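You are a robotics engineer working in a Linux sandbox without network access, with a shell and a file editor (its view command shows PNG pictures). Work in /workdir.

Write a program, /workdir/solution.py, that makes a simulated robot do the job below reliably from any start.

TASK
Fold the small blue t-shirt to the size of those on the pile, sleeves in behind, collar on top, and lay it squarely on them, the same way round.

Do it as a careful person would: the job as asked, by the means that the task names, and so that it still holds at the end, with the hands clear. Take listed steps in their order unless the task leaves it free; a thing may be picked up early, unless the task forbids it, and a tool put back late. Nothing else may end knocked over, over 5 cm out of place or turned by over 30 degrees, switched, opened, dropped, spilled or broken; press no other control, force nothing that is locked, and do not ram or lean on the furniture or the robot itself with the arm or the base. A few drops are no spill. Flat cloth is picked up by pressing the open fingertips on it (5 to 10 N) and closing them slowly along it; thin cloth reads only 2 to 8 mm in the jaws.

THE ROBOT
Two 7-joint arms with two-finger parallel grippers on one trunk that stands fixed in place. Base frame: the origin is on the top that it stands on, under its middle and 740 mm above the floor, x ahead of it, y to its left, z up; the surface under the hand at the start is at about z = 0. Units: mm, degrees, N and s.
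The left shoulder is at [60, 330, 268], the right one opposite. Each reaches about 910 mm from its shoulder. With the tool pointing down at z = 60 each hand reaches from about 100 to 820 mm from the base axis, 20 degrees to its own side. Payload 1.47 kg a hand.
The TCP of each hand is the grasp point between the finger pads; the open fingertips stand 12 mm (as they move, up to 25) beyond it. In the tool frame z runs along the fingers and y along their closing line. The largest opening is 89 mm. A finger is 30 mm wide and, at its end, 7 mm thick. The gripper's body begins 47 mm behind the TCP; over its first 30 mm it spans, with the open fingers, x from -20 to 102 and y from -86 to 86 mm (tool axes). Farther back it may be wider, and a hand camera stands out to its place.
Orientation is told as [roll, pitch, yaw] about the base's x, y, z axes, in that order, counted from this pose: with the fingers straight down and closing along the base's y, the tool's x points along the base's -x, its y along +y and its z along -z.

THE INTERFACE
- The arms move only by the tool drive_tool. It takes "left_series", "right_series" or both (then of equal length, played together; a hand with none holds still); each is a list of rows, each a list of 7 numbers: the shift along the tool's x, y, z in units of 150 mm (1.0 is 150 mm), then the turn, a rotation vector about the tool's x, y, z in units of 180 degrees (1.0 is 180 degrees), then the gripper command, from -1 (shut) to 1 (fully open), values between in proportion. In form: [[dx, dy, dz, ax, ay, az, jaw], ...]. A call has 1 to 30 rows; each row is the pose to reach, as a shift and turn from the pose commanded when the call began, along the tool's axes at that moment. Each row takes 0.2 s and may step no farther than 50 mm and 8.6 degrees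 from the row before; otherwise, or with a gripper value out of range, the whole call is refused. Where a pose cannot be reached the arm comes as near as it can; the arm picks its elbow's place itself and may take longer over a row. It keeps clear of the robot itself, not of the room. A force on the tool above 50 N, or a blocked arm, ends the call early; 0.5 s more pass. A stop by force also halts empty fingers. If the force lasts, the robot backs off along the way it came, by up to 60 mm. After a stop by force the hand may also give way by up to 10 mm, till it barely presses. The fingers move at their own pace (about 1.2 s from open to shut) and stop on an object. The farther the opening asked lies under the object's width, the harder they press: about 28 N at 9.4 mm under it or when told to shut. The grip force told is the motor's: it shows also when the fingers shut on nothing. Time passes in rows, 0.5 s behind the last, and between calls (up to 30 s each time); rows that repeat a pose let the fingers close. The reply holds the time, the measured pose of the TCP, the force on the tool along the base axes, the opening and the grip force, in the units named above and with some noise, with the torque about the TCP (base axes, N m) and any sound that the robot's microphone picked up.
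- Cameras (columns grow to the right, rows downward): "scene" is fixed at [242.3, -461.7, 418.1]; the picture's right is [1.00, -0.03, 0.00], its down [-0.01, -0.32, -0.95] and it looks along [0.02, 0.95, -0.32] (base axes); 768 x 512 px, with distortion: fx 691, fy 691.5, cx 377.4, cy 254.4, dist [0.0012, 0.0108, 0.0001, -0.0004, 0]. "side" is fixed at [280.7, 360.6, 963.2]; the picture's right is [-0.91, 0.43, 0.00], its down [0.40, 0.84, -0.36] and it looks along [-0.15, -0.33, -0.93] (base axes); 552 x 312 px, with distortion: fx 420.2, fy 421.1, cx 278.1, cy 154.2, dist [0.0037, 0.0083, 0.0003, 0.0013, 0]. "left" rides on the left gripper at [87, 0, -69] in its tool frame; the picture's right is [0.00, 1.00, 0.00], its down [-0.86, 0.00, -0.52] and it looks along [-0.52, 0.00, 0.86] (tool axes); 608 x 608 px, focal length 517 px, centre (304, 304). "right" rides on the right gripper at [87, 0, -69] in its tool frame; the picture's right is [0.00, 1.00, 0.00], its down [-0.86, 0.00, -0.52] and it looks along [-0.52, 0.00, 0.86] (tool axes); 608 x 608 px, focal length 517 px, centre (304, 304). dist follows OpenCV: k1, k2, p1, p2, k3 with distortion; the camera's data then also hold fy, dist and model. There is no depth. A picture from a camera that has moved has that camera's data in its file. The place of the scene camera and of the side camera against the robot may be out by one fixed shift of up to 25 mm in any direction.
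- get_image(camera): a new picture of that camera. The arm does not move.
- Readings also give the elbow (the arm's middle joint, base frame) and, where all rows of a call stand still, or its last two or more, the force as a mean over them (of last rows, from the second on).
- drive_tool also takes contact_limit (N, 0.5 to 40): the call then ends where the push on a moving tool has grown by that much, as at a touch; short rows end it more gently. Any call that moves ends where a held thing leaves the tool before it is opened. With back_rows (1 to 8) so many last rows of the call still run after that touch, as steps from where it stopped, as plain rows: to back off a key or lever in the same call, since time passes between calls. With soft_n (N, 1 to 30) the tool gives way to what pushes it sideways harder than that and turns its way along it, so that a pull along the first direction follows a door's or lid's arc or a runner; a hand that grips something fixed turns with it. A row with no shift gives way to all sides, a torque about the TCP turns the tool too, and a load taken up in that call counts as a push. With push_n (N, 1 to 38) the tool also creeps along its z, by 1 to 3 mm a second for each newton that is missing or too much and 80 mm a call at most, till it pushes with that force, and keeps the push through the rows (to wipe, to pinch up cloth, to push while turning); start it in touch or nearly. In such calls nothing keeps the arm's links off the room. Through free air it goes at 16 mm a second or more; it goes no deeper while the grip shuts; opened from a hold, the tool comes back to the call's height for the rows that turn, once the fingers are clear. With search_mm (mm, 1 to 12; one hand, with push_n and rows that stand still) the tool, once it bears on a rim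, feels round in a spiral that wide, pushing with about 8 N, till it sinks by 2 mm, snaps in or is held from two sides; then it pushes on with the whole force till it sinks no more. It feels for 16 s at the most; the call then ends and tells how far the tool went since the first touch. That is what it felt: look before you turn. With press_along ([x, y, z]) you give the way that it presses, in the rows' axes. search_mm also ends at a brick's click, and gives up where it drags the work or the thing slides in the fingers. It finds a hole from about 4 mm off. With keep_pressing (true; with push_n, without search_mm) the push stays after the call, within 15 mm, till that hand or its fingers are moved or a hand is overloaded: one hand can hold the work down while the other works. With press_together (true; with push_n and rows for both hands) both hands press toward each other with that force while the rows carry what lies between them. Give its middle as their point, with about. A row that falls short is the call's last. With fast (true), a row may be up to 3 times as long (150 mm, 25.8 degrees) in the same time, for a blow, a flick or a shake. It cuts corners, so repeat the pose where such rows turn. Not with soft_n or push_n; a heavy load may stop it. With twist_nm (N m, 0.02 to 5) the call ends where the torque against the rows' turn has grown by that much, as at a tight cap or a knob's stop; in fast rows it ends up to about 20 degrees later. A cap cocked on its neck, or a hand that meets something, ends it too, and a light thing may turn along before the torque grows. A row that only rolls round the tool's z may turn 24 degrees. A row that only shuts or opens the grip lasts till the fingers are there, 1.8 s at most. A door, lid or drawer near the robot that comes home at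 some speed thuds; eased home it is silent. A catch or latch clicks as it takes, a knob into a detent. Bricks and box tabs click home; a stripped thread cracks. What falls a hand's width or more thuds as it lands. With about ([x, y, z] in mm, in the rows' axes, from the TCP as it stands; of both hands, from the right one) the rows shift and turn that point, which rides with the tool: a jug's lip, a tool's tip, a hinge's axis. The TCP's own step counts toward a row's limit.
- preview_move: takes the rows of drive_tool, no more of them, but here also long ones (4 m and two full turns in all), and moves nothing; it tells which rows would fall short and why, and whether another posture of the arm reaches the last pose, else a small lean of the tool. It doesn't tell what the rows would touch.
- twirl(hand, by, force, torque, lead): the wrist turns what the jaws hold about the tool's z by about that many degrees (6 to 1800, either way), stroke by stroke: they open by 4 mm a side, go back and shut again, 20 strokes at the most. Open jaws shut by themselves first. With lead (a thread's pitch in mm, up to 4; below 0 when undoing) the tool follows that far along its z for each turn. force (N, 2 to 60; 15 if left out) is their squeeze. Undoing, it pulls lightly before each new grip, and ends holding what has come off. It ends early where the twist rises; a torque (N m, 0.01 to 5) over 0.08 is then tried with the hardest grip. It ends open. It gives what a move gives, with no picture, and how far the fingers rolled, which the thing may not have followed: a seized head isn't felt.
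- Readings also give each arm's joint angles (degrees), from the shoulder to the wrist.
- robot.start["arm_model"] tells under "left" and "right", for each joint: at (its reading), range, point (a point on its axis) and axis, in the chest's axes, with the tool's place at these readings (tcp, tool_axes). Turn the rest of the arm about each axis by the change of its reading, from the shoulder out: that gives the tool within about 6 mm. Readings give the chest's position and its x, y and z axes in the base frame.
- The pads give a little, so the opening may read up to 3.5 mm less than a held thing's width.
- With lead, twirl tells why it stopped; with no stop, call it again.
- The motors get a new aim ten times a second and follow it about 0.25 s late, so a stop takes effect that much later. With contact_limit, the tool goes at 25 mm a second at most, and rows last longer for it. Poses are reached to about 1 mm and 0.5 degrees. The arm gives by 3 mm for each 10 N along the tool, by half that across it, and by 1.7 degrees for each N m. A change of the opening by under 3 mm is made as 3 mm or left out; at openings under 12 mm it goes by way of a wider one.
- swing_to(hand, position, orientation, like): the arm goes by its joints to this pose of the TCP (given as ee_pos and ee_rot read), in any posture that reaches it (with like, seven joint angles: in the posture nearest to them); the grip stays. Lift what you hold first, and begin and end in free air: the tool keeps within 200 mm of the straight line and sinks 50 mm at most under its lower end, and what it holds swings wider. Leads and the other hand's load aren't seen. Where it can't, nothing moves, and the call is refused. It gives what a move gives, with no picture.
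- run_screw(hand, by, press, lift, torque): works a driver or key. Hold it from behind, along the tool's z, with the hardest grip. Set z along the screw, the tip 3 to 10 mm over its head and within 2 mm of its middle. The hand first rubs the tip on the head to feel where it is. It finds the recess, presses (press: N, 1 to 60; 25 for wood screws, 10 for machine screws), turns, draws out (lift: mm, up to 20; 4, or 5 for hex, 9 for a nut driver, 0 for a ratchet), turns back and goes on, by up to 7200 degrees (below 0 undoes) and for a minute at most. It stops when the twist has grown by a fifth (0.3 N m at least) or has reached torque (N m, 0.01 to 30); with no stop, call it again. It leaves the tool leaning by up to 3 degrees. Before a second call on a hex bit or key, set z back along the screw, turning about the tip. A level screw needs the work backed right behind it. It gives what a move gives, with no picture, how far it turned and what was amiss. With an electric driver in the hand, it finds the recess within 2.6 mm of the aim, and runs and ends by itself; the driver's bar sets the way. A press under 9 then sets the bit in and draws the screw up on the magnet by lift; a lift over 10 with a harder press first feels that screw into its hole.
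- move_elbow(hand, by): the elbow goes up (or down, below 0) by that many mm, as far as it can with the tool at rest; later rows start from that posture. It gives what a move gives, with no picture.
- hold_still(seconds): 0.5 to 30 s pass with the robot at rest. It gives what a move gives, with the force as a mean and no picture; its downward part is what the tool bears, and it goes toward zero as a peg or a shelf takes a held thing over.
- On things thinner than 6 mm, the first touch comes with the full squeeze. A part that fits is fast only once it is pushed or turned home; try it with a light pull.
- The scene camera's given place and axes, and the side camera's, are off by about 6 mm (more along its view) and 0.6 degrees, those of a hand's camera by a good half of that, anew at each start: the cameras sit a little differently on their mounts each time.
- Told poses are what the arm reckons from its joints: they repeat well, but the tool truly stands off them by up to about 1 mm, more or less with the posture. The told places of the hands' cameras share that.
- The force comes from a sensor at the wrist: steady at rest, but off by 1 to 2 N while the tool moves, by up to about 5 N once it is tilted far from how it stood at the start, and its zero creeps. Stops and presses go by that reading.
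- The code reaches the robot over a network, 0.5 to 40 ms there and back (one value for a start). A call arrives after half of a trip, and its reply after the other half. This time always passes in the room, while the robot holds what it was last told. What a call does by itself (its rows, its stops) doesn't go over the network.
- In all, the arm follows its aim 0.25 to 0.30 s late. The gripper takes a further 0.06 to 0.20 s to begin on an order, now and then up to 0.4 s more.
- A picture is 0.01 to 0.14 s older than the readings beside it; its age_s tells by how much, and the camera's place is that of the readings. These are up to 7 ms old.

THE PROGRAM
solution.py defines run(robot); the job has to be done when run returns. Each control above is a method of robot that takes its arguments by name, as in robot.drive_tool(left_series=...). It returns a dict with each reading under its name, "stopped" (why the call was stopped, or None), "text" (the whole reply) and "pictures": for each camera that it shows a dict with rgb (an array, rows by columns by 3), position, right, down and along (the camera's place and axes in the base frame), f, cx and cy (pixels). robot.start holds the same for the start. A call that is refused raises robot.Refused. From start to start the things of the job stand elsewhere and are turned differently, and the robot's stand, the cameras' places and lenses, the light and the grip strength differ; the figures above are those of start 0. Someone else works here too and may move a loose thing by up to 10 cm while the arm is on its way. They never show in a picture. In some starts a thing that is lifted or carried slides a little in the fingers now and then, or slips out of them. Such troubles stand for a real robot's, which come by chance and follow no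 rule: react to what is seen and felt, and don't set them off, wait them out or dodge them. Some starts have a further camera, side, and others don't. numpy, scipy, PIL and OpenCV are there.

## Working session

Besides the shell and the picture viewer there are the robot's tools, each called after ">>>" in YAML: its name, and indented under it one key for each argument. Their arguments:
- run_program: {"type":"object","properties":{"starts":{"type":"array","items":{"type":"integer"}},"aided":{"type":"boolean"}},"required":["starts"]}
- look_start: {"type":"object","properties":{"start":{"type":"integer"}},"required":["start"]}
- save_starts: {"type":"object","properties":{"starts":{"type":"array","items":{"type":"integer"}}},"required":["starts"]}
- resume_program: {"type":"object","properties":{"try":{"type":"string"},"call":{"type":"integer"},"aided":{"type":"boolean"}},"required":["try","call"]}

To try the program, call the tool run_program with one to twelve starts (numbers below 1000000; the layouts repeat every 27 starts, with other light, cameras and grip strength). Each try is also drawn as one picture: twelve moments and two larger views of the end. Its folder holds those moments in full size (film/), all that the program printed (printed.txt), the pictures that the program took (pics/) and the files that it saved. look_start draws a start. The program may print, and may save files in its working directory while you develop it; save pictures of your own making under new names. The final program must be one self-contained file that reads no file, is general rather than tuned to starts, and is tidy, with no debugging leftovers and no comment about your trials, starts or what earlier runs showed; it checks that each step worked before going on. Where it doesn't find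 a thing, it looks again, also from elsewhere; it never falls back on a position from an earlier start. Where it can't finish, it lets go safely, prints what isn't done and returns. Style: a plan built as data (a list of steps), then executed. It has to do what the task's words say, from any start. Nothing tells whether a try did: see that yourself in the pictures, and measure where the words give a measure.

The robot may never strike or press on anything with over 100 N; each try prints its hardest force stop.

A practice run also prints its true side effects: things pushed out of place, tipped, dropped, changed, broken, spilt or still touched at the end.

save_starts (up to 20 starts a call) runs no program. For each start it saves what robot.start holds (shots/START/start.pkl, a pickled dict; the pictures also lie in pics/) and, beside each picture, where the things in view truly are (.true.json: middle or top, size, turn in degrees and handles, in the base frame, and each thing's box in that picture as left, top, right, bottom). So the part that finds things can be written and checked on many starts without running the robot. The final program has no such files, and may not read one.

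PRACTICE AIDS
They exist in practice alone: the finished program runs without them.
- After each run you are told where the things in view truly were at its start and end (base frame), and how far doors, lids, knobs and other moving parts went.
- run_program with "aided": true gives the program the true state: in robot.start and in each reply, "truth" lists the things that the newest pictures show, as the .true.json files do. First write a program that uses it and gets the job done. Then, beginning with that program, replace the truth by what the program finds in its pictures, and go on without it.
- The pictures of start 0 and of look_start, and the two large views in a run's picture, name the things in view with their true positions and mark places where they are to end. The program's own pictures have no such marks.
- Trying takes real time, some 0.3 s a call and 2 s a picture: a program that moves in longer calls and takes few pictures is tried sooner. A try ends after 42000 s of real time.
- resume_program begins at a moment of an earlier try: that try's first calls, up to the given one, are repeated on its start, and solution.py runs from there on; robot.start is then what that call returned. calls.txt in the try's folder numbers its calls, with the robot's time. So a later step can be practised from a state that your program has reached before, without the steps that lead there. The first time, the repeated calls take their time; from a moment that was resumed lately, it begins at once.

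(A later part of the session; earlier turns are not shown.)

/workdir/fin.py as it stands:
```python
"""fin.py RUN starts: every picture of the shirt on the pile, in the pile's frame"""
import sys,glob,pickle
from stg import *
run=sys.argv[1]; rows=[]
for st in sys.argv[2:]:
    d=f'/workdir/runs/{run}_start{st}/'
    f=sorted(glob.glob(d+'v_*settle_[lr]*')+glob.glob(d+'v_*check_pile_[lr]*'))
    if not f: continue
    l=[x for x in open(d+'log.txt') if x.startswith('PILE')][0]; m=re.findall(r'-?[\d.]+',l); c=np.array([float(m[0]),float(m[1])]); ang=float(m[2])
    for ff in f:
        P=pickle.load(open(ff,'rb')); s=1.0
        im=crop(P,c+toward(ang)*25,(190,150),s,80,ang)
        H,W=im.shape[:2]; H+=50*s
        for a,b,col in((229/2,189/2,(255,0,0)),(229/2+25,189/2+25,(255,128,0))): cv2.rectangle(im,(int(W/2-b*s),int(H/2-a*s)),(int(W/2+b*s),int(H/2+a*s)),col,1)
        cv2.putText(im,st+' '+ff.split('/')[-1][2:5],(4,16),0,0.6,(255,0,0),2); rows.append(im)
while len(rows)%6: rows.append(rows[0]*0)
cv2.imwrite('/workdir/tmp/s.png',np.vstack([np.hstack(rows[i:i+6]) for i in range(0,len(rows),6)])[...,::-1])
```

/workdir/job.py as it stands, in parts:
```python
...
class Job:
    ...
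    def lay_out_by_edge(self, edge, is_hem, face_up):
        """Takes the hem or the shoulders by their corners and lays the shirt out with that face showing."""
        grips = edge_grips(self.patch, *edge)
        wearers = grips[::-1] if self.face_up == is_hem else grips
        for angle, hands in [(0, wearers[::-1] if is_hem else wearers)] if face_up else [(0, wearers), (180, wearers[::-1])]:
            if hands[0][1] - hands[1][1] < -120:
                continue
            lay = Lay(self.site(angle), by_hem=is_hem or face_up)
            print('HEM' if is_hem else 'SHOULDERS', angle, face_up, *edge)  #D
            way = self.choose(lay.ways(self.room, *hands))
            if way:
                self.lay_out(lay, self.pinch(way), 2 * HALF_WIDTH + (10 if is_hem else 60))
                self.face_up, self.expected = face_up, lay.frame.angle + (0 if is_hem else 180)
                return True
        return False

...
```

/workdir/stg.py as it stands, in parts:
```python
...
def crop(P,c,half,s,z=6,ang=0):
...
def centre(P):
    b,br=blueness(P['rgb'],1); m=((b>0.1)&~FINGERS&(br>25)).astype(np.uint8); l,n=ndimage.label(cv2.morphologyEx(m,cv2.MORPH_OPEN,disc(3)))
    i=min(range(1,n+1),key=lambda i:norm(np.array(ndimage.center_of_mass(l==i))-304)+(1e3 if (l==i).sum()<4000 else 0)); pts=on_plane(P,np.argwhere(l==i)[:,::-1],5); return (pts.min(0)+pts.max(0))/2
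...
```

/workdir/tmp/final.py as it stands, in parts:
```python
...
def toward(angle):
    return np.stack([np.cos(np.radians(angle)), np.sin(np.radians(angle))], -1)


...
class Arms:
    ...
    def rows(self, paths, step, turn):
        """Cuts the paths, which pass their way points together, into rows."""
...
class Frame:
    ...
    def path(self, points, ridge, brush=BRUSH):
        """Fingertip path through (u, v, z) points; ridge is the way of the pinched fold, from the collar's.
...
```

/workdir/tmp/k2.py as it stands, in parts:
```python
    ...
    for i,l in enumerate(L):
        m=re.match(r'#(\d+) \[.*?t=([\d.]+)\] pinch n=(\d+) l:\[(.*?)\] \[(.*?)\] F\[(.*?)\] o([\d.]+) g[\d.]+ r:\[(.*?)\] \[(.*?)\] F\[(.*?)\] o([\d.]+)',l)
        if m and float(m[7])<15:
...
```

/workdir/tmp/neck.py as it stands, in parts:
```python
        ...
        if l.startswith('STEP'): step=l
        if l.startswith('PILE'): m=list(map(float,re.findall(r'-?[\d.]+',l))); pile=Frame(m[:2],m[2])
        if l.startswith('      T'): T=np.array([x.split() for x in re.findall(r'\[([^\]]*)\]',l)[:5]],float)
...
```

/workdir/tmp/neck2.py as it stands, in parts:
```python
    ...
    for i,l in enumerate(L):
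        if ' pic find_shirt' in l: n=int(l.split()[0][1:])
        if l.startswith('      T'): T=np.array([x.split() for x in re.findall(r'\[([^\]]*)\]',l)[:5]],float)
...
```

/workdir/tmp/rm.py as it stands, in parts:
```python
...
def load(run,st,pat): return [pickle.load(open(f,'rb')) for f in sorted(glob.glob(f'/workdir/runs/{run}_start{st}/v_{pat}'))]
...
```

```bash
cd /workdir; for s in 135 136 137 138 139 140 141 142 143 144 145 146; do echo "== $s"; grep -E '^(SETBACK|MISS|AGAIN|HOOKED|GENTLY|PACKET|OFF|FINAL|STATE|MERIT|SITE|Not done|CRASH)|STOP.*passed its limit' runs/021_start$s/log.txt | cut -c1-170; done
```

```text
== 135
STATE 34028 0.29 up False [381.1  24.5] -53 misfit 41.28 sleeves -54.0
SITE [549.5  56. ] -50 [0.8 6.5 0.  0. ]
STATE 85996 0.38 up True [336.7 435.3] 111 misfit 18.16 sleeves -24.0
STATE 97200 0.35 down False [575.4 100.6] -41 misfit 5.32 sleeves -24.0
SITE [175.4 306.6] 162 [25.   6.1 21.2  0. ]
AGAIN right
MISS the fingers catch no cloth
STATE 96932 0.35 down False [580.7  99.3] -41 misfit 4.68 sleeves -24.0
STATE 77264 0.29 up False [345.4 496.2] 103 misfit 9.45 sleeves -60.0
STATE 126852 0.5 down False [534.3  37.9] -54 misfit 0.76 sleeves 22.0
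MERIT 9 {1: np.float64(21.0), -1: np.float64(10.823733279370586)} [ 8.7 -0.6 -1.4]
PACKET 200.0 211.0 0.95 9.3
PACKET 200.0 211.0 0.95 9.3
PACKET 196.0 217.0 0.94 5.2
PACKET 196.0 217.0 0.94 5.2
OFF [  3.9 -12.1]
FINAL print 0.94 creases 32.0 over 16.5 [(12, 18), (4, 8), (-4, 0)] bulges [6, 2, 0]
== 136
STATE 34664 0.27 up False [196.5  89.6] 106 misfit 43.26 sleeves -50.0
SITE [595.9  90.1] 12 [17.1 16.7 25.  22.6]
STATE 73556 0.33 up False [179.6 184.7] 118 misfit 18.16 sleeves -44.0
STATE 135772 0.67 down False [381.6 236.1] 85 misfit 2.04 sleeves 80.0
STATE 142844 0.81 down False [565.2  77.5] 13 misfit 0.68 sleeves 90.0
MERIT -5 {1: np.float64(25.0), -1: np.float64(13.780113220214842)} [-5.5 25.  11.9]
PACKET 186.0 219.0 0.94 0.8
PACKET 186.0 219.0 0.94 0.8
PACKET 182.0 215.0 0.94 2.8
PACKET 182.0 215.0 0.94 2.8
OFF [-14.5  -7.2]
FINAL print 0.95 creases 416.0 over 10.5 [(-1, 1), (1, 13), (3, 7)] bulges [1, 4, 6]
== 137
STATE 34024 0.29 up False [ 418.3 -255.1] -58 misfit 41.28 sleeves -54.0
SITE [ 616.8 -139. ] -17 [17.3 16.6 25.  25. ]
STATE 99200 0.42 up True [197.4  95.3] 138 misfit 18.16 sleeves -10.0
STATE 140432 0.75 down False [ 589.6 -119.5] -20 misfit 0.36 sleeves 62.0
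MERIT -9 {1: np.float64(21.0), -1: np.float64(25.0)} [-9.  16.2 25. ]
MISS the fingers catch no cloth
PACKET 176.0 219.0 0.94 4.1
PACKET 176.0 219.0 0.94 4.1
PACKET 178.0 219.0 0.92 6.4
PACKET 178.0 219.0 0.92 6.4
OFF [ -8.4 -85.6]
OFF [-2.4 -8.7]
FINAL print 0.91 creases 24.0 over 12.3 [(4, 6), (-4, 2), (3, 7)] bulges [2, 2, 2]
== 138
STATE 34904 0.3 up False [381.9 155. ] 73 misfit 43.41 sleeves -48.0
SITE [661.3  77.2] 3 [15.8 16.2 25.  25. ]
STATE 101784 0.47 up True [216.  133.3] 162 misfit 18.16 sleeves 16.0
STATE 138836 0.74 down False [677.1  85.9] 5 misfit 0.39 sleeves 60.0
MERIT 17 {1: np.float64(25.0), -1: np.float64(25.0)} [16.8 25.  25. ]
PACKET 162.0 223.0 0.95 4.0
PACKET 162.0 223.0 0.95 4.0
PACKET 168.0 221.0 0.94 2.4
PACKET 168.0 221.0 0.94 2.4
OFF [ -1.9 -11.3]
FINAL print 0.9 creases 84.0 over 17.3 [(4, 18), (0, 12), (-8, -2)] bulges [10, 6, -2]
== 139
STATE 34176 0.29 up False [351.7  -8.4] 92 misfit 45.56 sleeves -50.0
SITE [ 612.8 -125.6] -16 [16.5 16.8 23.8 25. ]
STATE 99552 0.44 up True [175.6  95.5] 144 misfit 18.16 sleeves -8.0
STATE 131512 0.6 down False [ 621.4 -109.6] -13 misfit 0.42 sleeves 36.0
MERIT 17 {1: np.float64(21.0), -1: np.float64(25.0)} [16.8 12.9 25. ]
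PACKET 178.0 213.0 0.95 3.1
PACKET 178.0 213.0 0.95 3.1
PACKET 182.0 221.0 0.92 1.3
PACKET 182.0 221.0 0.92 1.3
OFF [-11.2 -28.7]
FINAL print 1.06 creases 8.0 over 14.0 [(-4, 4), (2, 12), (-8, -6)] bulges [4, 6, -6]
== 140
STATE 34292 0.28 up False [361.6 432.2] 101 misfit 45.58 sleeves -50.0
SITE [659.2 234.2] -18 [12.   8.9  0.  13.4]
STATE 92352 0.36 up True [556.6 214.2] -31 misfit 18.16 sleeves -6.0
STATE 124660 0.52 down False [668.1 223.8] -20 misfit 0.7 sleeves 16.0
MERIT 9 {1: np.float64(21.75), -1: np.float64(21.75)} [ 9.   0.  12.1]
PACKET 184.0 217.0 0.92 9.4
PACKET 184.0 217.0 0.92 9.4
PACKET 186.0 215.0 0.92 7.2
PACKET 186.0 215.0 0.92 7.2
OFF [3.5 3. ]
FINAL print 0.94 creases 48.0 over 21.6 [(7, 15), (17, 23), (8, 14)] bulges [6, 8, 10]
== 141
STATE 32900 0.29 up False [410.1 -40.2] -34 misfit 43.18 sleeves -64.0
SITE [638.8  58.2] 1 [15.8 15.  25.  16.2]
STATE 88096 0.43 up False [168.5 143. ] 159 misfit 18.16 sleeves -12.0
STATE 131972 0.57 down False [635.   76.5] 4 misfit 0.45 sleeves 36.0
MERIT 14 {1: np.float64(25.0), -1: np.float64(17.0)} [14.4 25.  15. ]
PACKET 162.0 203.0 0.94 9.0
PACKET 162.0 203.0 0.94 9.0
PACKET 162.0 215.0 0.92 4.1
PACKET 162.0 215.0 0.92 4.1
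OFF [ 14.5 -10.4]
FINAL print 0.98 creases 0.0 over 16.2 [(0, 4), (-6, -2), (10, 18)] bulges [4, -2, 12]
== 142
STATE 34380 0.29 up False [404.4  40.6] -59 misfit 40.95 sleeves -52.0
SITE [692.9  29.5] -15 [12.  12.2 20.7 12.4]
STATE 90800 0.4 up False [269.2 242.4] 143 misfit 18.16 sleeves -34.0
STATE 131972 0.57 down False [718.8  36.5] -14 misfit 0.48 sleeves 36.0
MERIT 6 {1: np.float64(25.0), -1: np.float64(17.5)} [ 6.2 21.8 16.2]
PACKET 178.0 221.0 0.93 4.9
PACKET 178.0 221.0 0.93 4.9
PACKET 180.0 221.0 0.92 1.8
PACKET 180.0 221.0 0.92 1.8
OFF [-2.8 14.1]
FINAL print 0.9 creases 164.0 over 12.1 [(3, 9), (3, 7), (12, 14)] bulges [8, 2, 2]
== 143
STATE 34108 0.29 up False [303.  222.3] 84 misfit 43.44 sleeves -52.0
SITE [607.8 127.6] 16 [19.2 16.5 25.  23.8]
STATE 95700 0.4 up True [130.8  88.5] -183 misfit 18.16 sleeves 2.0
STATE 134380 0.67 down False [603.4 153. ] 19 misfit 0.47 sleeves 46.0
MERIT 13 {1: np.float64(25.0), -1: np.float64(25.0)} [13.3 25.  25. ]
AGAIN left
PACKET 180.0 225.0 0.93 3.2
PACKET 180.0 225.0 0.93 3.2
PACKET 174.0 237.0 0.93 2.7
PACKET 174.0 237.0 0.93 2.7
OFF [22.4  4.8]
FINAL print 0.96 creases 4.0 over 24.9 [(12, 18), (-8, -6), (22, 26)] bulges [6, -6, 6]
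== 144
STATE 33052 0.3 up False [490.7  16.9] -52 misfit 41.35 sleeves -54.0
SITE [652.2 239.3] -12 [ 7.   8.5  0.  17.9]
STATE 87864 0.38 up True [471.5 424.9] 62 misfit 21.67 sleeves -6.0
STATE 130520 0.57 down False [664.1 244.7] -10 misfit 0.32 sleeves 38.0
MERIT 6 {1: np.float64(18.25), -1: np.float64(25.0)} [ 6.1 -2.1 20.5]
AGAIN left
PACKET 166.0 235.0 0.93 5.1
PACKET 166.0 235.0 0.93 5.1
PACKET 168.0 233.0 0.93 3.9
PACKET 168.0 233.0 0.93 3.9
OFF [ 0.8 42.2]
FINAL print 0.93 creases 0.0 over 16.5 [(-1, 1), (1, 7), (12, 18)] bulges [1, 7, 4]
SETBACK draw it into place the shirt lies askew 
STATE 23760 0.21 up True [425.  417.5] 99 misfit 50.44 sleeves -58.0
STATE 54316 0.34 up False [261.3 123. ] -114 misfit 20.76 sleeves -80.0
STATE 129420 0.54 up True [435.3  85.2] -88 misfit 1.08 sleeves 60.0
SITE [181.4 256.8] 179 [25.   9.5 25.   0. ]
STATE 118600 0.48 down False [604.2 243.7] -16 misfit 4.96 sleeves 42.0
STATE 130852 0.59 down False [658.2 250. ] -11 misfit 1.0 sleeves 34.0
STATE 135944 0.65 down False [621.7 246.6] -10 misfit 0.66 sleeves 32.0
MERIT -11 {1: np.float64(16.25), -1: np.float64(21.0)} [-11.4 -13.2  -4.7]
SETBACK fold the other side and its sleeve in stopped in row 7 (left hand): the arm was blocked (arm near the other arm); the commanded pose is now the measured one 
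STATE 104180 0.47 down False [599.4 239.3] -1 misfit 4.12 sleeves -30.0
STATE 112504 0.44 down False [662.8 348.4] 9 misfit 2.44 sleeves -36.0
STATE 137564 0.7 down False [644.9 279.9] -7 misfit 0.92 sleeves 68.0
MERIT 2 {1: np.float64(-2.526975729931735), -1: np.float64(25.0)} [  2.1 -17.5  23.6]
PACKET 164.0 229.0 0.95 10.5
PACKET 164.0 229.0 0.95 10.5
PACKET 162.0 231.0 0.94 6.5
PACKET 162.0 231.0 0.94 6.5
OFF [ 2.4 19.4]
FINAL print 0.91 creases 204.0 over 17.1 [(4, 18), (-4, 4), (4, 4)] bulges [10, 4, 2]
SETBACK draw it into place the shirt lies askew 
Not done: draw it into place.
== 145
STATE 34272 0.3 up False [ 401.6 -271.7] -71 misfit 41.25 sleeves -52.0
SITE [ 647.8 -109.4] -9 [15.8 16.2 25.  25. ]
STATE 118400 0.56 up True [250.8  72.5] 138 misfit 1.76 sleeves 6.0
STATE 124924 0.55 down False [682.  -91.4] -6 misfit 0.67 sleeves 26.0
MERIT 17 {1: np.float64(21.0), -1: np.float64(25.0)} [16.8 11.2 25. ]
PACKET 198.0 237.0 0.89 7.0
PACKET 198.0 237.0 0.89 7.0
PACKET 200.0 225.0 0.9 18.5
SETBACK turn the folded shirt round the folded shirt is out of shape 
STATE 40656 0.35 down False [ 656.8 -106.1] -11 misfit 45.84 sleeves -66.0
STATE 41904 0.32 up False [248.3  97.8] 100 misfit 28.8 sleeves -66.0
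STATE 56912 0.37 up True [ 231.5 -213.2] -111 misfit 7.51 sleeves -46.0
STATE 107544 0.4 up True [ 635.6 -113.6] -12 misfit 2.28 sleeves -2.0
SETBACK spread the shirt out face down stopped in row 17 (left hand): the held thing left the tool; the commanded pose is now the measured one 
STATE 33272 0.3 up True [ 669.9 -200.4] -1 misfit 40.63 sleeves -66.0
STATE 100312 0.37 up False [576.2  12.5] 5 misfit 11.68 sleeves -16.0
STATE 121104 0.46 up True [658.2 -97.3] -8 misfit 1.48 sleeves 34.0
SITE [167. -30.] 180 [25.  16.8 25.  21.2]
AGAIN left
STATE 135460 0.61 down False [223.5 -24.7] -180 misfit 0.92 sleeves 68.0
MERIT 17 {1: np.float64(25.0), -1: np.float64(-6.526975729931735)} [ 16.8  23.3 -13.4]
GENTLY -12
STATE 134480 0.66 down False [158.9 -20.3] -181 misfit 0.82 sleeves 36.0
MERIT 16 {1: np.float64(25.0), -1: np.float64(22.5)} [16.  25.  22.5]
AGAIN right
PACKET 196.0 225.0 0.92 4.0
PACKET 196.0 225.0 0.92 4.0
PACKET 196.0 225.0 0.92 4.0
OFF [-36.2 -74.2]
OFF [-33.5 -25.6]
FINAL print 0.92 creases 48.0 over 29.1 [(9, 17), (15, 27), (-8, -6)] bulges [4, 4, -6]
SETBACK draw it into place the shirt lies askew 
Not done: draw it into place.
== 146
STATE 33540 0.31 up False [464.6  57.6] -72 misfit 41.31 sleeves -56.0
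SITE [640.4 150.8] -49 [15.8  0.   0.   0.3]
STATE 105772 0.45 up True [430.5 550.1] 98 misfit 6.32 sleeves -10.0
STATE 129280 0.6 down False [637.1 140.6] -49 misfit 0.58 sleeves 34.0
MERIT 3 {1: np.float64(21.0), -1: np.float64(13.88062729086164)} [ 2.9  0.  -3.8]
PACKET 178.0 217.0 0.97 18.2
SETBACK fold the hem up the folded shirt is out of shape 
STATE 37308 0.3 down False [655.8 112.5] -51 misfit 47.86 sleeves -66.0
STATE 75216 0.4 up False [620.5 297.1] -35 misfit 19.3 sleeves -36.0
STATE 125332 0.56 up True [506.8 541.5] 101 misfit 0.81 sleeves -4.0
SITE [232.6 379.2] 161 [25.   9.4 18.2  0. ]
STATE 120488 0.47 up True [674.6 422.6] 26 misfit 2.2 sleeves 88.0
STATE 115508 0.42 down False [266.  348.9] 167 misfit 1.56 sleeves -30.0
STATE 133184 0.61 down False [274.8 331.7] 166 misfit 9.92 sleeves 66.0
STATE 105100 0.4 up False [296.  434.2] 141 misfit 18.16 sleeves -20.0
STATE 128756 0.52 up True [621.1 136. ] -51 misfit 1.0 sleeves 56.0
STATE 111536 0.37 down False [277.1 327.9] 165 misfit 18.16 sleeves 16.0
STATE 120964 0.45 down False [267.2 376.4] 159 misfit 1.93 sleeves 26.0
STATE 136480 0.67 down False [258.3 385.6] 158 misfit 1.08 sleeves 76.0
STATE 131216 0.68 down False [239.1 400.2] 159 misfit 0.81 sleeves 28.0
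MERIT 9 {1: np.float64(25.0), -1: np.float64(21.0)} [  9.4  18.2 -17.5]
PACKET 180.0 207.0 0.94 12.1
PACKET 180.0 207.0 0.94 12.1
PACKET 180.0 207.0 0.94 12.1
OFF [-39.9 -33. ]
FINAL print 0.96 creases 172.0 over 19.4 [(12, 20), (10, 14), (-5, -5)] bulges [12, 6, -5]
SETBACK draw it into place the shirt lies askew 
Not done: draw it into place.
```

```bash
cd /workdir && rm -f tmp/s.png; python3 fin.py 021 135 136 137 138 139 140 141 142 143 144 145 146
```

```text
(no output)
```

View /workdir/tmp/s.png

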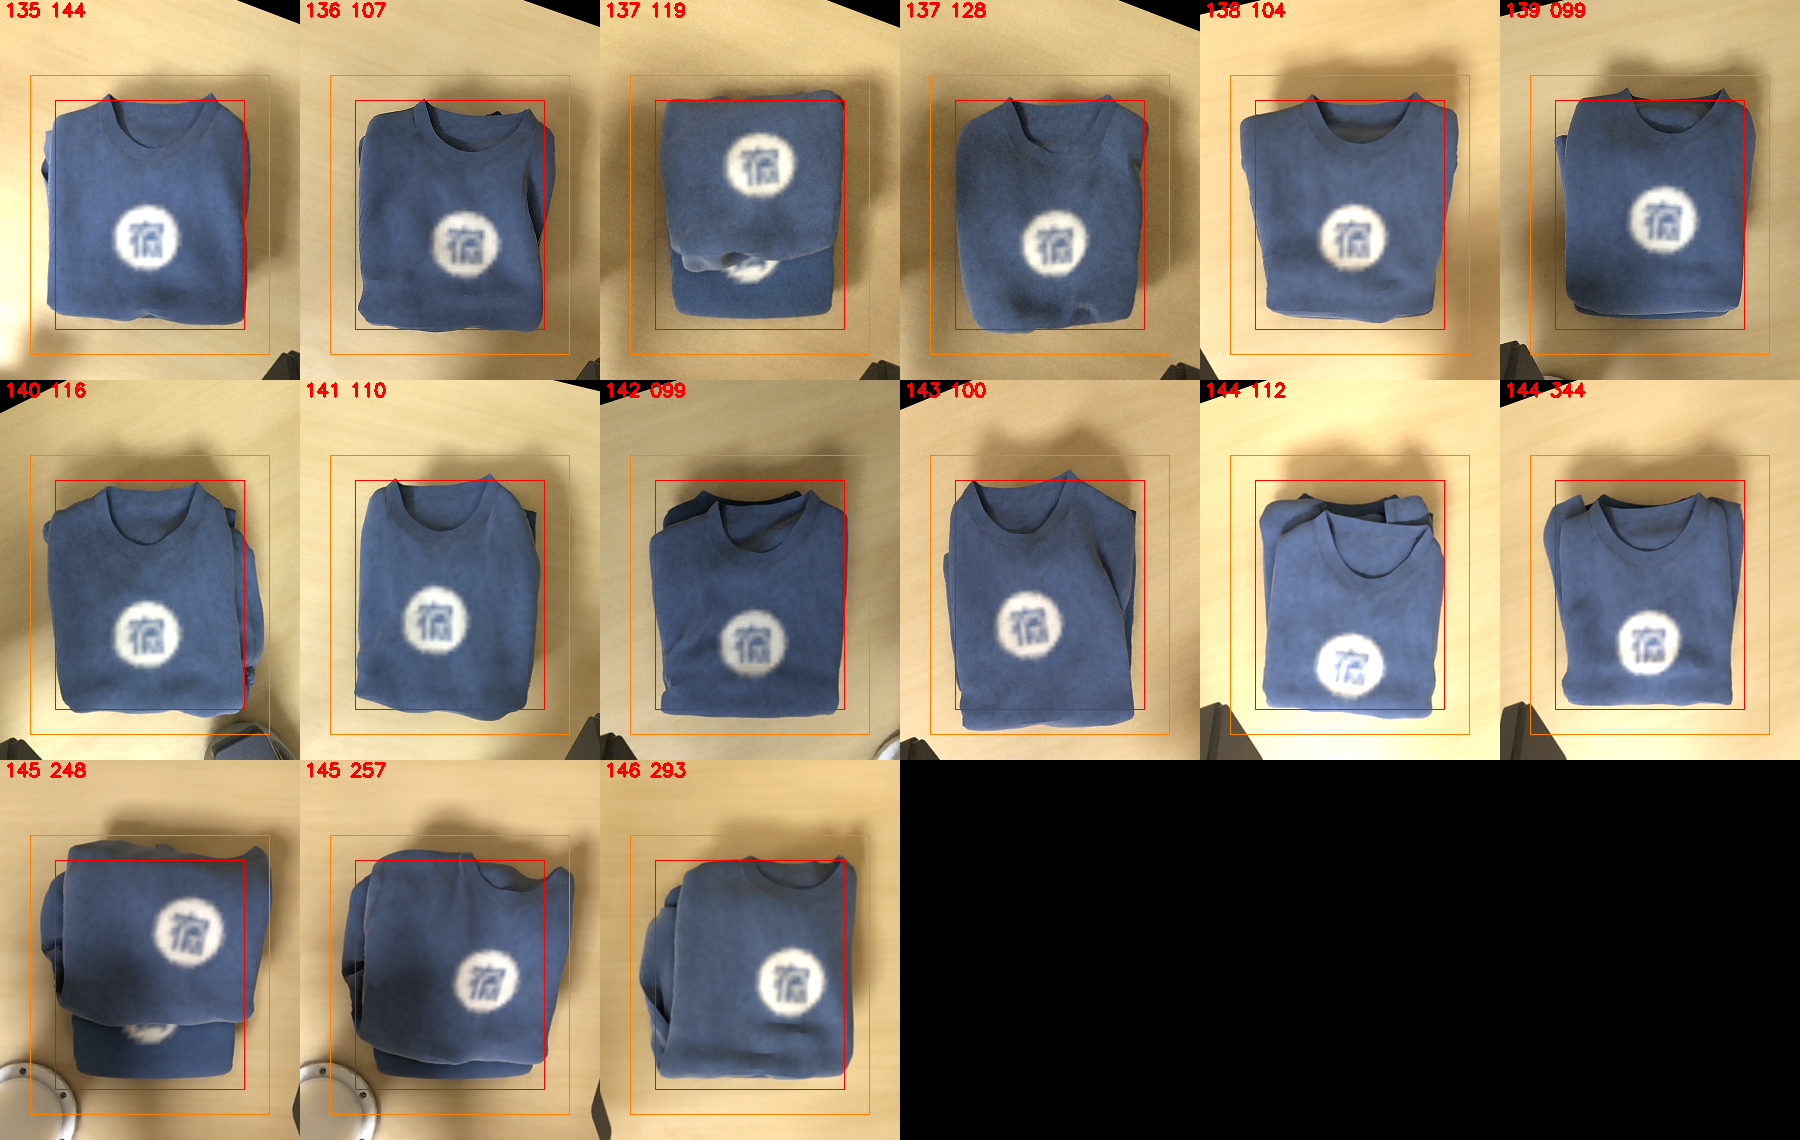

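```bash
cd /workdir && cat stg.py; ls runs/021_start145 | head -80 | tr '\n' ' '; grep -E '^(STEP|FRAME|SIDE|CUFFS|FIT|NOWAY|WAY|TURN|PACKET|OFF|SETB)' runs/021_start146/log.txt | cut -c1-260 | tail -42
```

```text
"""stg.py RUN first last scale starts...: the shirt after each step in its own metric crop (rows = starts)"""
import sys,glob,pickle
exec(open('/workdir/base.py').read())
def crop(P,c,half,s,z=6,ang=0):
    v,u=np.indices((int(2*half[0]*s),int(2*half[1]*s)))
    xy=c+turned(np.dstack([half[0]-v/s,half[1]-u/s]),ang)
    im=cv2.remap(P['rgb'],project(P,np.dstack([xy,u*0+z])).astype(np.float32),None,cv2.INTER_CUBIC)
    im=(255*np.clip(im/255.*1.3,0,1)**0.85).astype(np.uint8)
    for t in P.get('truth') or []:
        if t['name'].startswith('small'):
            for p,l in zip(t['own_corners']+[t['neck']],'hHsSN'):
                d=turned(np.array(p[:2])-c,-ang); q=(int((half[1]-d[1])*s),int((half[0]-d[0])*s)); cv2.circle(im,q,2,(255,255,0),-1); cv2.putText(im,l,(q[0]+3,q[1]),0,0.4,(255,255,0),1)
    return im
def centre(P):
    b,br=blueness(P['rgb'],1); m=((b>0.1)&~FINGERS&(br>25)).astype(np.uint8); l,n=ndimage.label(cv2.morphologyEx(m,cv2.MORPH_OPEN,disc(3)))
    i=min(range(1,n+1),key=lambda i:norm(np.array(ndimage.center_of_mass(l==i))-304)+(1e3 if (l==i).sum()<4000 else 0)); pts=on_plane(P,np.argwhere(l==i)[:,::-1],5); return (pts.min(0)+pts.max(0))/2
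if __name__=='__main__':
    run,a,b,s=sys.argv[1],int(sys.argv[2]),int(sys.argv[3]),float(sys.argv[4]); rows=[]
    for st in sys.argv[5:]:
        fs=sorted(glob.glob(f'/workdir/runs/{run}_start{st}/v_*find_shirt*'))[a:b]; ims=[]
        for f in fs:
            P=pickle.load(open(f,'rb')); im=crop(P,centre(P),(255,255),s); cv2.putText(im,f"{st} #{f.split('/')[-1][2:5]}",(4,14),0,0.5,(255,0,0),1); ims.append(im)
        ims+=[np.zeros((int(510*s),int(510*s),3),np.uint8)]*(b-a-len(ims)); rows.append(np.hstack(ims))
    cv2.imwrite('/workdir/tmp/s.png',np.vstack(rows)[...,::-1])
calls.txt film film.png log.txt pics printed.txt solution.py v_002_survey_left.pkl v_003_survey_right.pkl v_005_survey_left.pkl v_007_find_pile_right.pkl v_009_find_pile_right.pkl v_011_find_shirt_right.pkl v_024_find_shirt_right.pkl v_037_find_shirt_right.pkl v_046_find_shirt_right.pkl v_055_find_shirt_right.pkl v_063_find_shirt_right.pkl v_073_find_shirt_right.pkl v_075_find_shirt_right.pkl v_085_find_shirt_right.pkl v_100_find_shirt_right.pkl v_112_find_shirt_right.pkl v_126_find_shirt_right.pkl v_137_find_shirt_right.pkl v_150_find_shirt_right.pkl v_164_find_shirt_right.pkl v_180_find_shirt_right.pkl v_193_find_shirt_right.pkl v_202_find_shirt_right.pkl v_210_find_shirt_right.pkl v_219_find_shirt_right.pkl v_231_find_shirt_right.pkl v_233_find_shirt_right.pkl v_235_find_pile_right.pkl v_240_stack_scene.pkl v_242_stack_scene.pkl v_248_settle_right.pkl v_249_settle_scene.pkl v_257_settle_right.pkl v_258_settle_scene.pkl STEP fold one side and its sleeve in
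FRAME [245.  394.8] 159.3 L [183. 189. 183. 161. 159. 155. 153. 153.] R [157. 191. 207. 155. 155. 155. 153. -59.] top [19. 13.  1. 11. 15. 13.  7. -7.  7.] bottom [407. 409. 411. 413. 415. 415. 417. 421. 421.]
SIDE 1 crease 83 cuff [189.  80.] corner [153. 423.]
FIT 14 0.0 {'left': [[259, 195, 26, -21, -7, 3, 0], [349, 374, 40, -21, 0, 0, 30]], 'right': [[573, 115, 25, -21, -5, 2, 0], [629, 241, 49, -21, 30, 30, 30]]}
FRAME [243.6 372.8] 163.5 L [69. 73. 77. 79. 79. 75. 71. 67.] R [155. 187. 207. 151. 153. 153. 157.  95.] top [ 19.  11.  -1.   9.  11.  11.   7.  -1. 539.] bottom [425. 425. 427. 429. 429. 431. 435. 433. -79.]
SIDE 1 crease 83 cuff [ 73. 130.] corner [ 69. 437.]
STEP fold the other side and its sleeve in
FRAME [243.6 372.8] 163.5 L [69. 73. 77. 79. 79. 75. 71. 67.] R [155. 187. 207. 151. 153. 153. 157.  95.] top [ 19.  11.  -1.   9.  11.  11.   7.  -1. 539.] bottom [425. 425. 427. 429. 429. 431. 435. 433. -79.]
SIDE -1 crease 91 cuff [189. 106.] corner [156. 415.]
NOWAY -202 inf
NOWAY -201 inf
NOWAY -172 inf
NOWAY -172 inf
FIT 22 0.0 {'left': [[665, 403, 24, 163, 0, 0, 0], [643, 262, 38, 155, 0, 0, 30]]}
FRAME [263.7 388.1] 158.7 L [71. 77. 77. 75. 71. 61. 49. 41.] R [139. 173. 179. 135. 127. 113. 113.  21.] top [ 23.  13.   1.   9.  13.  11.   9.  -3. 539.] bottom [413. 413. 417. 421. 425. 431. 425. 329. -79.]
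SIDE -1 crease 91 cuff [179. 140.] corner [113. 411.]
NOWAY -173 inf
NOWAY -168 inf
NOWAY -173 inf
NOWAY -168 inf
FIT 25 0.0 {'left': [[667, 345, 24, 159, 0, 0, 0], [665, 286, 38, 158, 0, 0, 30]]}
FRAME [268.3 387.4] 159.9 L [73. 79. 79. 79. 75. 69. 57. 51.] R [137. 171. 177. 131. 115.  95.  89.  13.] top [ 23.  13.   3.   9.  11.  13.   9.   1. 171.] bottom [411. 411. 417. 417. 419. 425. 427. 367. 179.]
SIDE -1 crease 91 cuff [183. 160.] corner [ 90. 413.]
FIT 25 0.0 {'left': [[479, 498, 24, -20, 0, 0, 0], [410, 310, 40, -20, 0, 0, 30]]}
FRAME [271.3 393.2] 159.0 L [71. 77. 79. 81. 77. 69. 57. 51.] R [ 91.  93.  89.  93. 101.  97.  93.  -1.] top [ 25.  13.   1.   9.  13.  11.   5.  -7. 147.] bottom [409. 409. 415. 419. 417. 425. 427. 369. 239.]
SIDE -1 crease 91 cuff [ 93. 130.] corner [ 93. 409.]
STEP fold the hem up
FRAME [271.3 393.1] 159.0 L [71. 77. 79. 81. 79. 71. 57. 51.] R [ 91.  93.  89.  93. 101.  97.  93.  -3.] top [ 25.  13.   1.   9.  13.  11.   5.  -7. 147.] bottom [409. 409. 415. 419. 417. 425. 427. 369. 239.]
FIT 13 0.0 {'left': [[672, 317, 26, 69, -3, -7, 0], [279, 465, 53, 69, -13, -25, 30]], 'right': [[648, 197, 28, 69, 12, 30, 0], [236, 355, 50, 69, 3, 7, 30]]}
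FRAME [261.3 376.1] 174.8 L [  79.   89.   95.   45. -299. -299. -299. -299.] R [  91.   87.   95.   93. -299. -299. -299. -299.] top [ 29.  21.   5.   7.   9.   9.   3. -11.  55.] bottom [211. 211. 209. 209. 209. 207. 201. 195. 193.]
PACKET 180.0 207.0 0.94 12.1
STEP turn the folded shirt round
FRAME [261.3 376.1] 174.8 L [  79.   89.   95.   45. -299. -299. -299. -299.] R [  91.   87.   95.   93. -299. -299. -299. -299.] top [ 29.  21.   5.   7.   9.   9.   3. -11.  55.] bottom [211. 211. 209. 209. 209. 207. 201. 195. 193.]
PACKET 180.0 207.0 0.94 12.1
STEP lay the shirt on the pile
FRAME [261.3 376.1] 174.8 L [  79.   89.   95.   45. -299. -299. -299. -299.] R [  91.   87.   95.   93. -299. -299. -299. -299.] top [ 29.  21.   5.   7.   9.   9.   3. -11.  55.] bottom [211. 211. 209. 209. 209. 207. 201. 195. 193.]
PACKET 180.0 207.0 0.94 12.1
WAY 0 (0, 0) 5
FIT 5 0.0 {'left': [[470, 420, 24, 85, 0, 0, 0], [302, 25, 116, 88, 0, 0, 30]], 'right': [[444, 291, 27, -95, 1, 12, 0], [297, -101, 116, -92, 0, 0, 30]]}
STEP draw it into place
OFF [-39.9 -33. ]
SETBACK draw it into place the shirt lies askew 
```

```bash
cd /workdir && cat > tmp/fs.py <<'EOF'
"""fs.py RUN scale N starts[:k]...: the fold stages (from the spread state accepted k-th), in the shirt's frame"""
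import sys,glob,pickle; sys.path.insert(0,'/workdir')
from stg import *
run,s,N=sys.argv[1],float(sys.argv[2]),int(sys.argv[3]); rows=[]
for a in sys.argv[4:]:
    st,k=(a.split(':')+['0'])[:2]; d=f'/workdir/runs/{run}_start{st}/'; L=open(d+'log.txt').read().split('\n')
    i0=[i for i,l in enumerate(L) if l.startswith('STEP draw the sleeves')][int(k)]
    last=[l for l in L[:i0] if ' pic find_shirt' in l][-1]; seq=[]; step=''
    for l in L[i0:]:
        if l.startswith('STEP'): step=l[5:]
        if l.startswith(('SETBACK','STEP lay the')) and len(seq)>2: break
        if ' pic find_shirt' in l: last=l
        if l.startswith('FRAME') and (not seq or seq[-1][0]!=last):
            m=list(map(float,re.findall(r'-?[\d.]+',l)[:3])); seq.append((last,m))
    ims=[]
    for l,m in seq[-N:] if len(seq)>N else seq:
        P=pickle.load(open(glob.glob(d+'v_%03d_*'%int(l.split()[0][1:]))[0],'rb'))
        im=crop(P,np.array(m[:2])-toward(m[2])*220,(250,245),s,6,m[2]); W=im.shape[1]
        for u in(-90,0,90): cv2.line(im,(int(W/2+u*s),0),(int(W/2+u*s),int(20*s)),(255,0,0),1)
        cv2.putText(im,f"{st} {l.split()[0]}",(4,14),0,0.5,(255,0,0),1); ims.append(im)
    ims+=[ims[0]*0]*(N-len(ims)); rows.append(np.hstack(ims))
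cv2.imwrite('/workdir/tmp/s.png',np.vstack(rows)[...,::-1])
EOF
rm -f tmp/s.png; python3 tmp/fs.py 021 0.56 7 145:0 145:1 146:0 146:1 144:0
```

```text
(no output)
```

View /workdir/tmp/s.png

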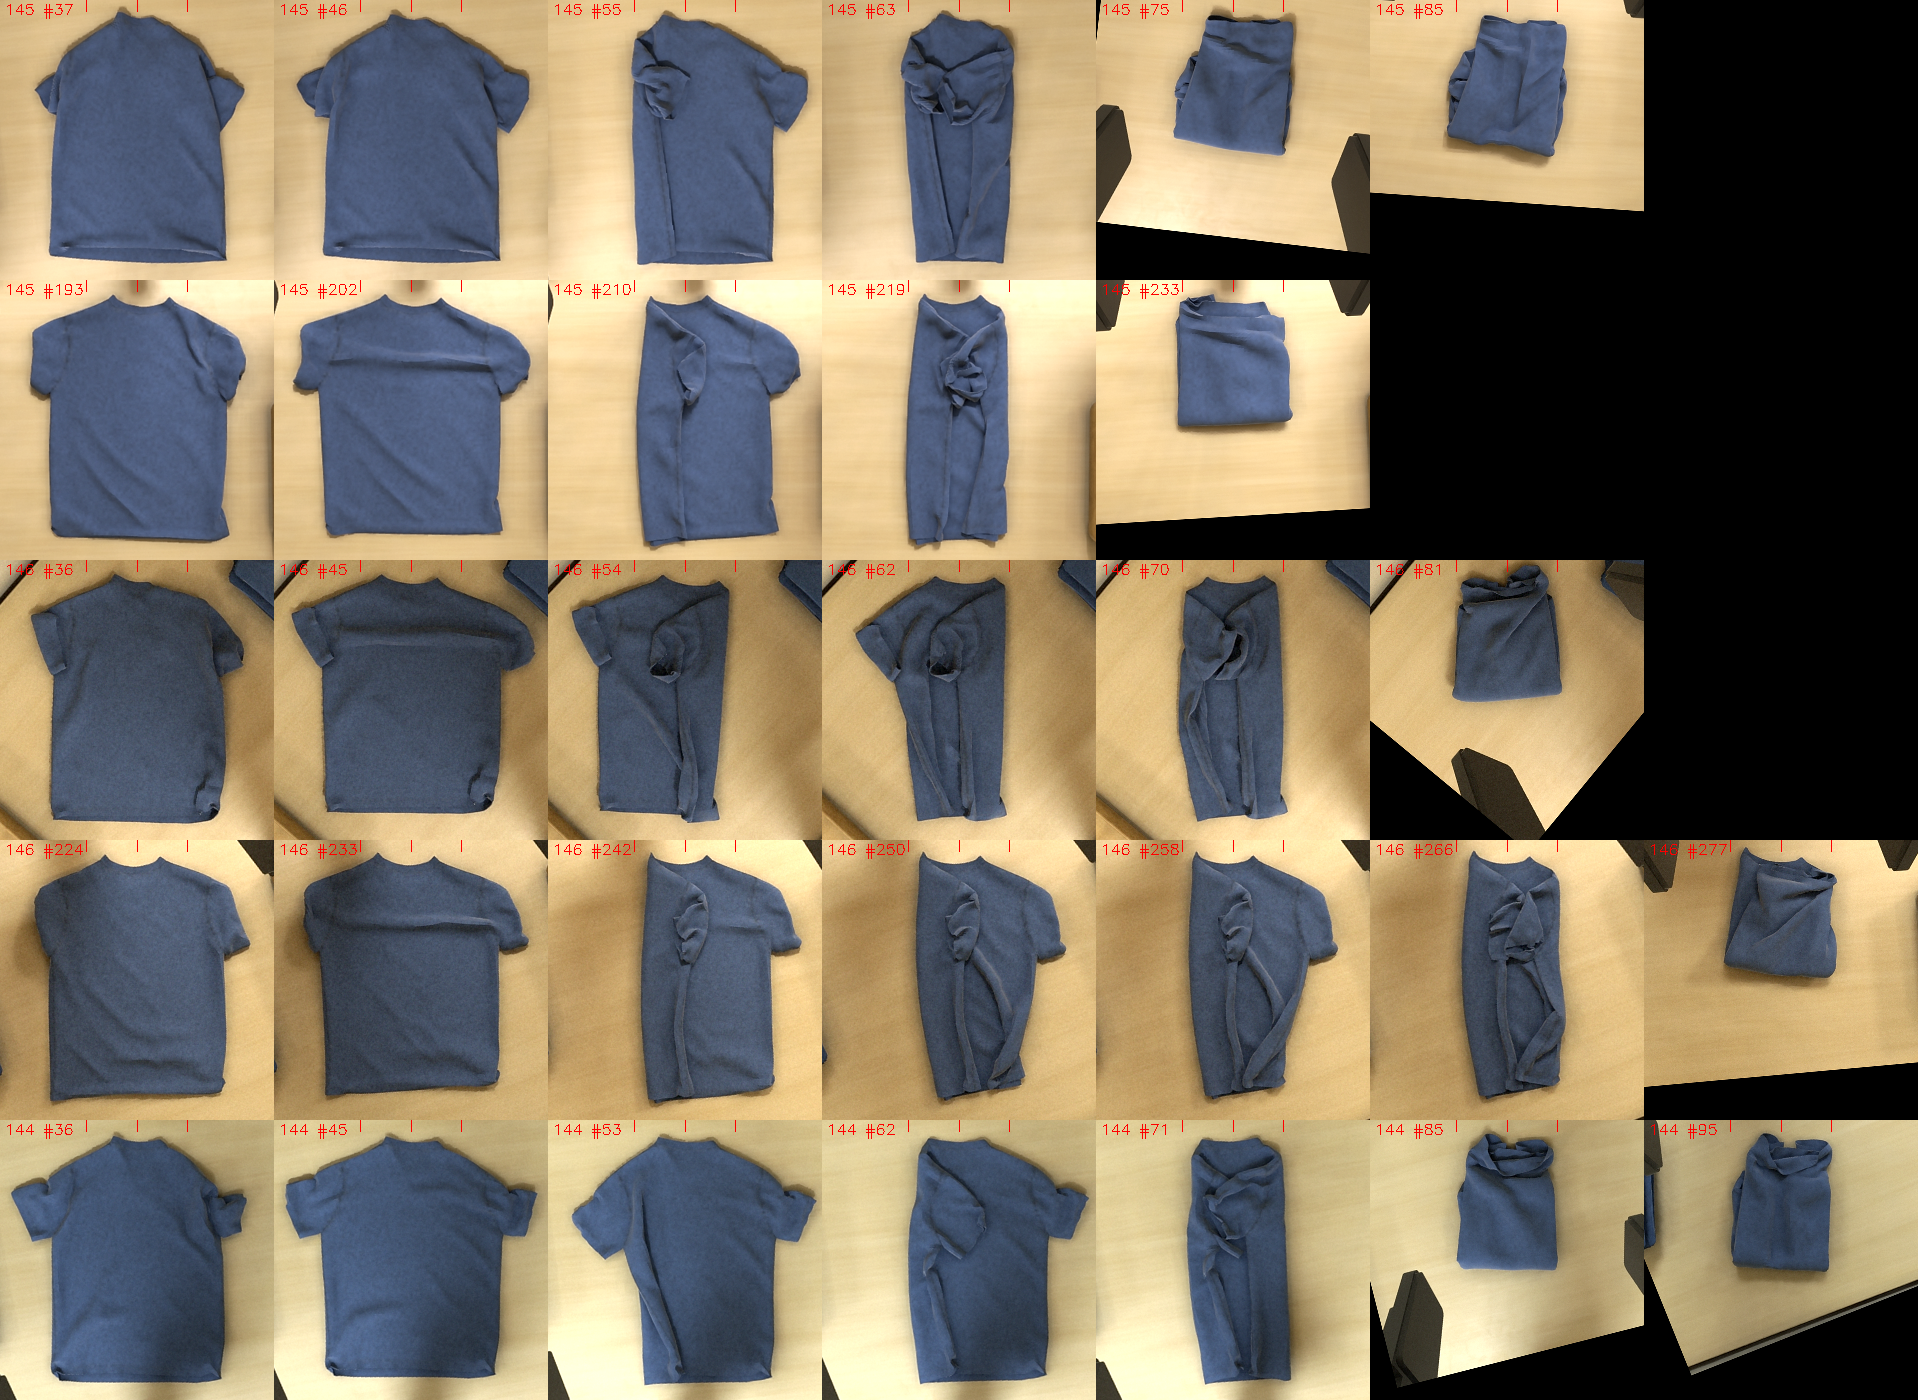

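```bash
cd /workdir && cat > tmp/sq.py <<'EOF'
"""sq.py RUN scale cols start:first...: every spreading state in table axes, with what was done next"""
import sys,glob,pickle; sys.path.insert(0,'/workdir')
from stg import *
run,s,N=sys.argv[1],float(sys.argv[2]),int(sys.argv[3]); ims=[]
for a in sys.argv[4:]:
    st,k=(a.split(':')+['0'])[:2]; d=f'/workdir/runs/{run}_start{st}/'; L=open(d+'log.txt').read().split('\n'); seq=[]
    for l in L:
        if ' pic find_shirt' in l: last=l
        if l.startswith('STATE'): w=l.split(); seq.append([last,w[2]+' '+w[3]+' m'+w[w.index('misfit')+1],''])
        if l.startswith(('HEM','SHOULDERS','TIPS')): seq[-1][2]=' '.join(l.split()[:3]) if l[0]!='T' else 'TIPS'; seq[-1][3:]=[re.findall(r'\[(.*?)\]',l)]
    for l,t,n,*e in seq[int(k):]:
        P=pickle.load(open(glob.glob(d+'v_%03d_*'%int(l.split()[0][1:]))[0],'rb')); c=centre(P)
        im=crop(P,c,(270,270),s); cv2.putText(im,f"{st} {l.split()[0]} {t}",(4,14),0,0.45,(255,0,0),1); cv2.putText(im,n,(4,im.shape[0]-6),0,0.5,(255,0,0),1)
        for p in (e[0] if e else []):
            q=np.array(p.split(),float)-c; cv2.circle(im,(int((270-q[1])*s),int((270-q[0])*s)),4,(255,0,0),-1)
        ims.append(im)
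    while len(ims)%N: ims.append(ims[0]*0)
cv2.imwrite('/workdir/tmp/s.png',np.vstack([np.hstack(ims[i:i+N]) for i in range(0,len(ims),N)])[...,::-1])
EOF
rm -f tmp/s.png; python3 tmp/sq.py 021 0.5 7 145:3 146:3 144:3 135:0
```

```text
(no output)
```

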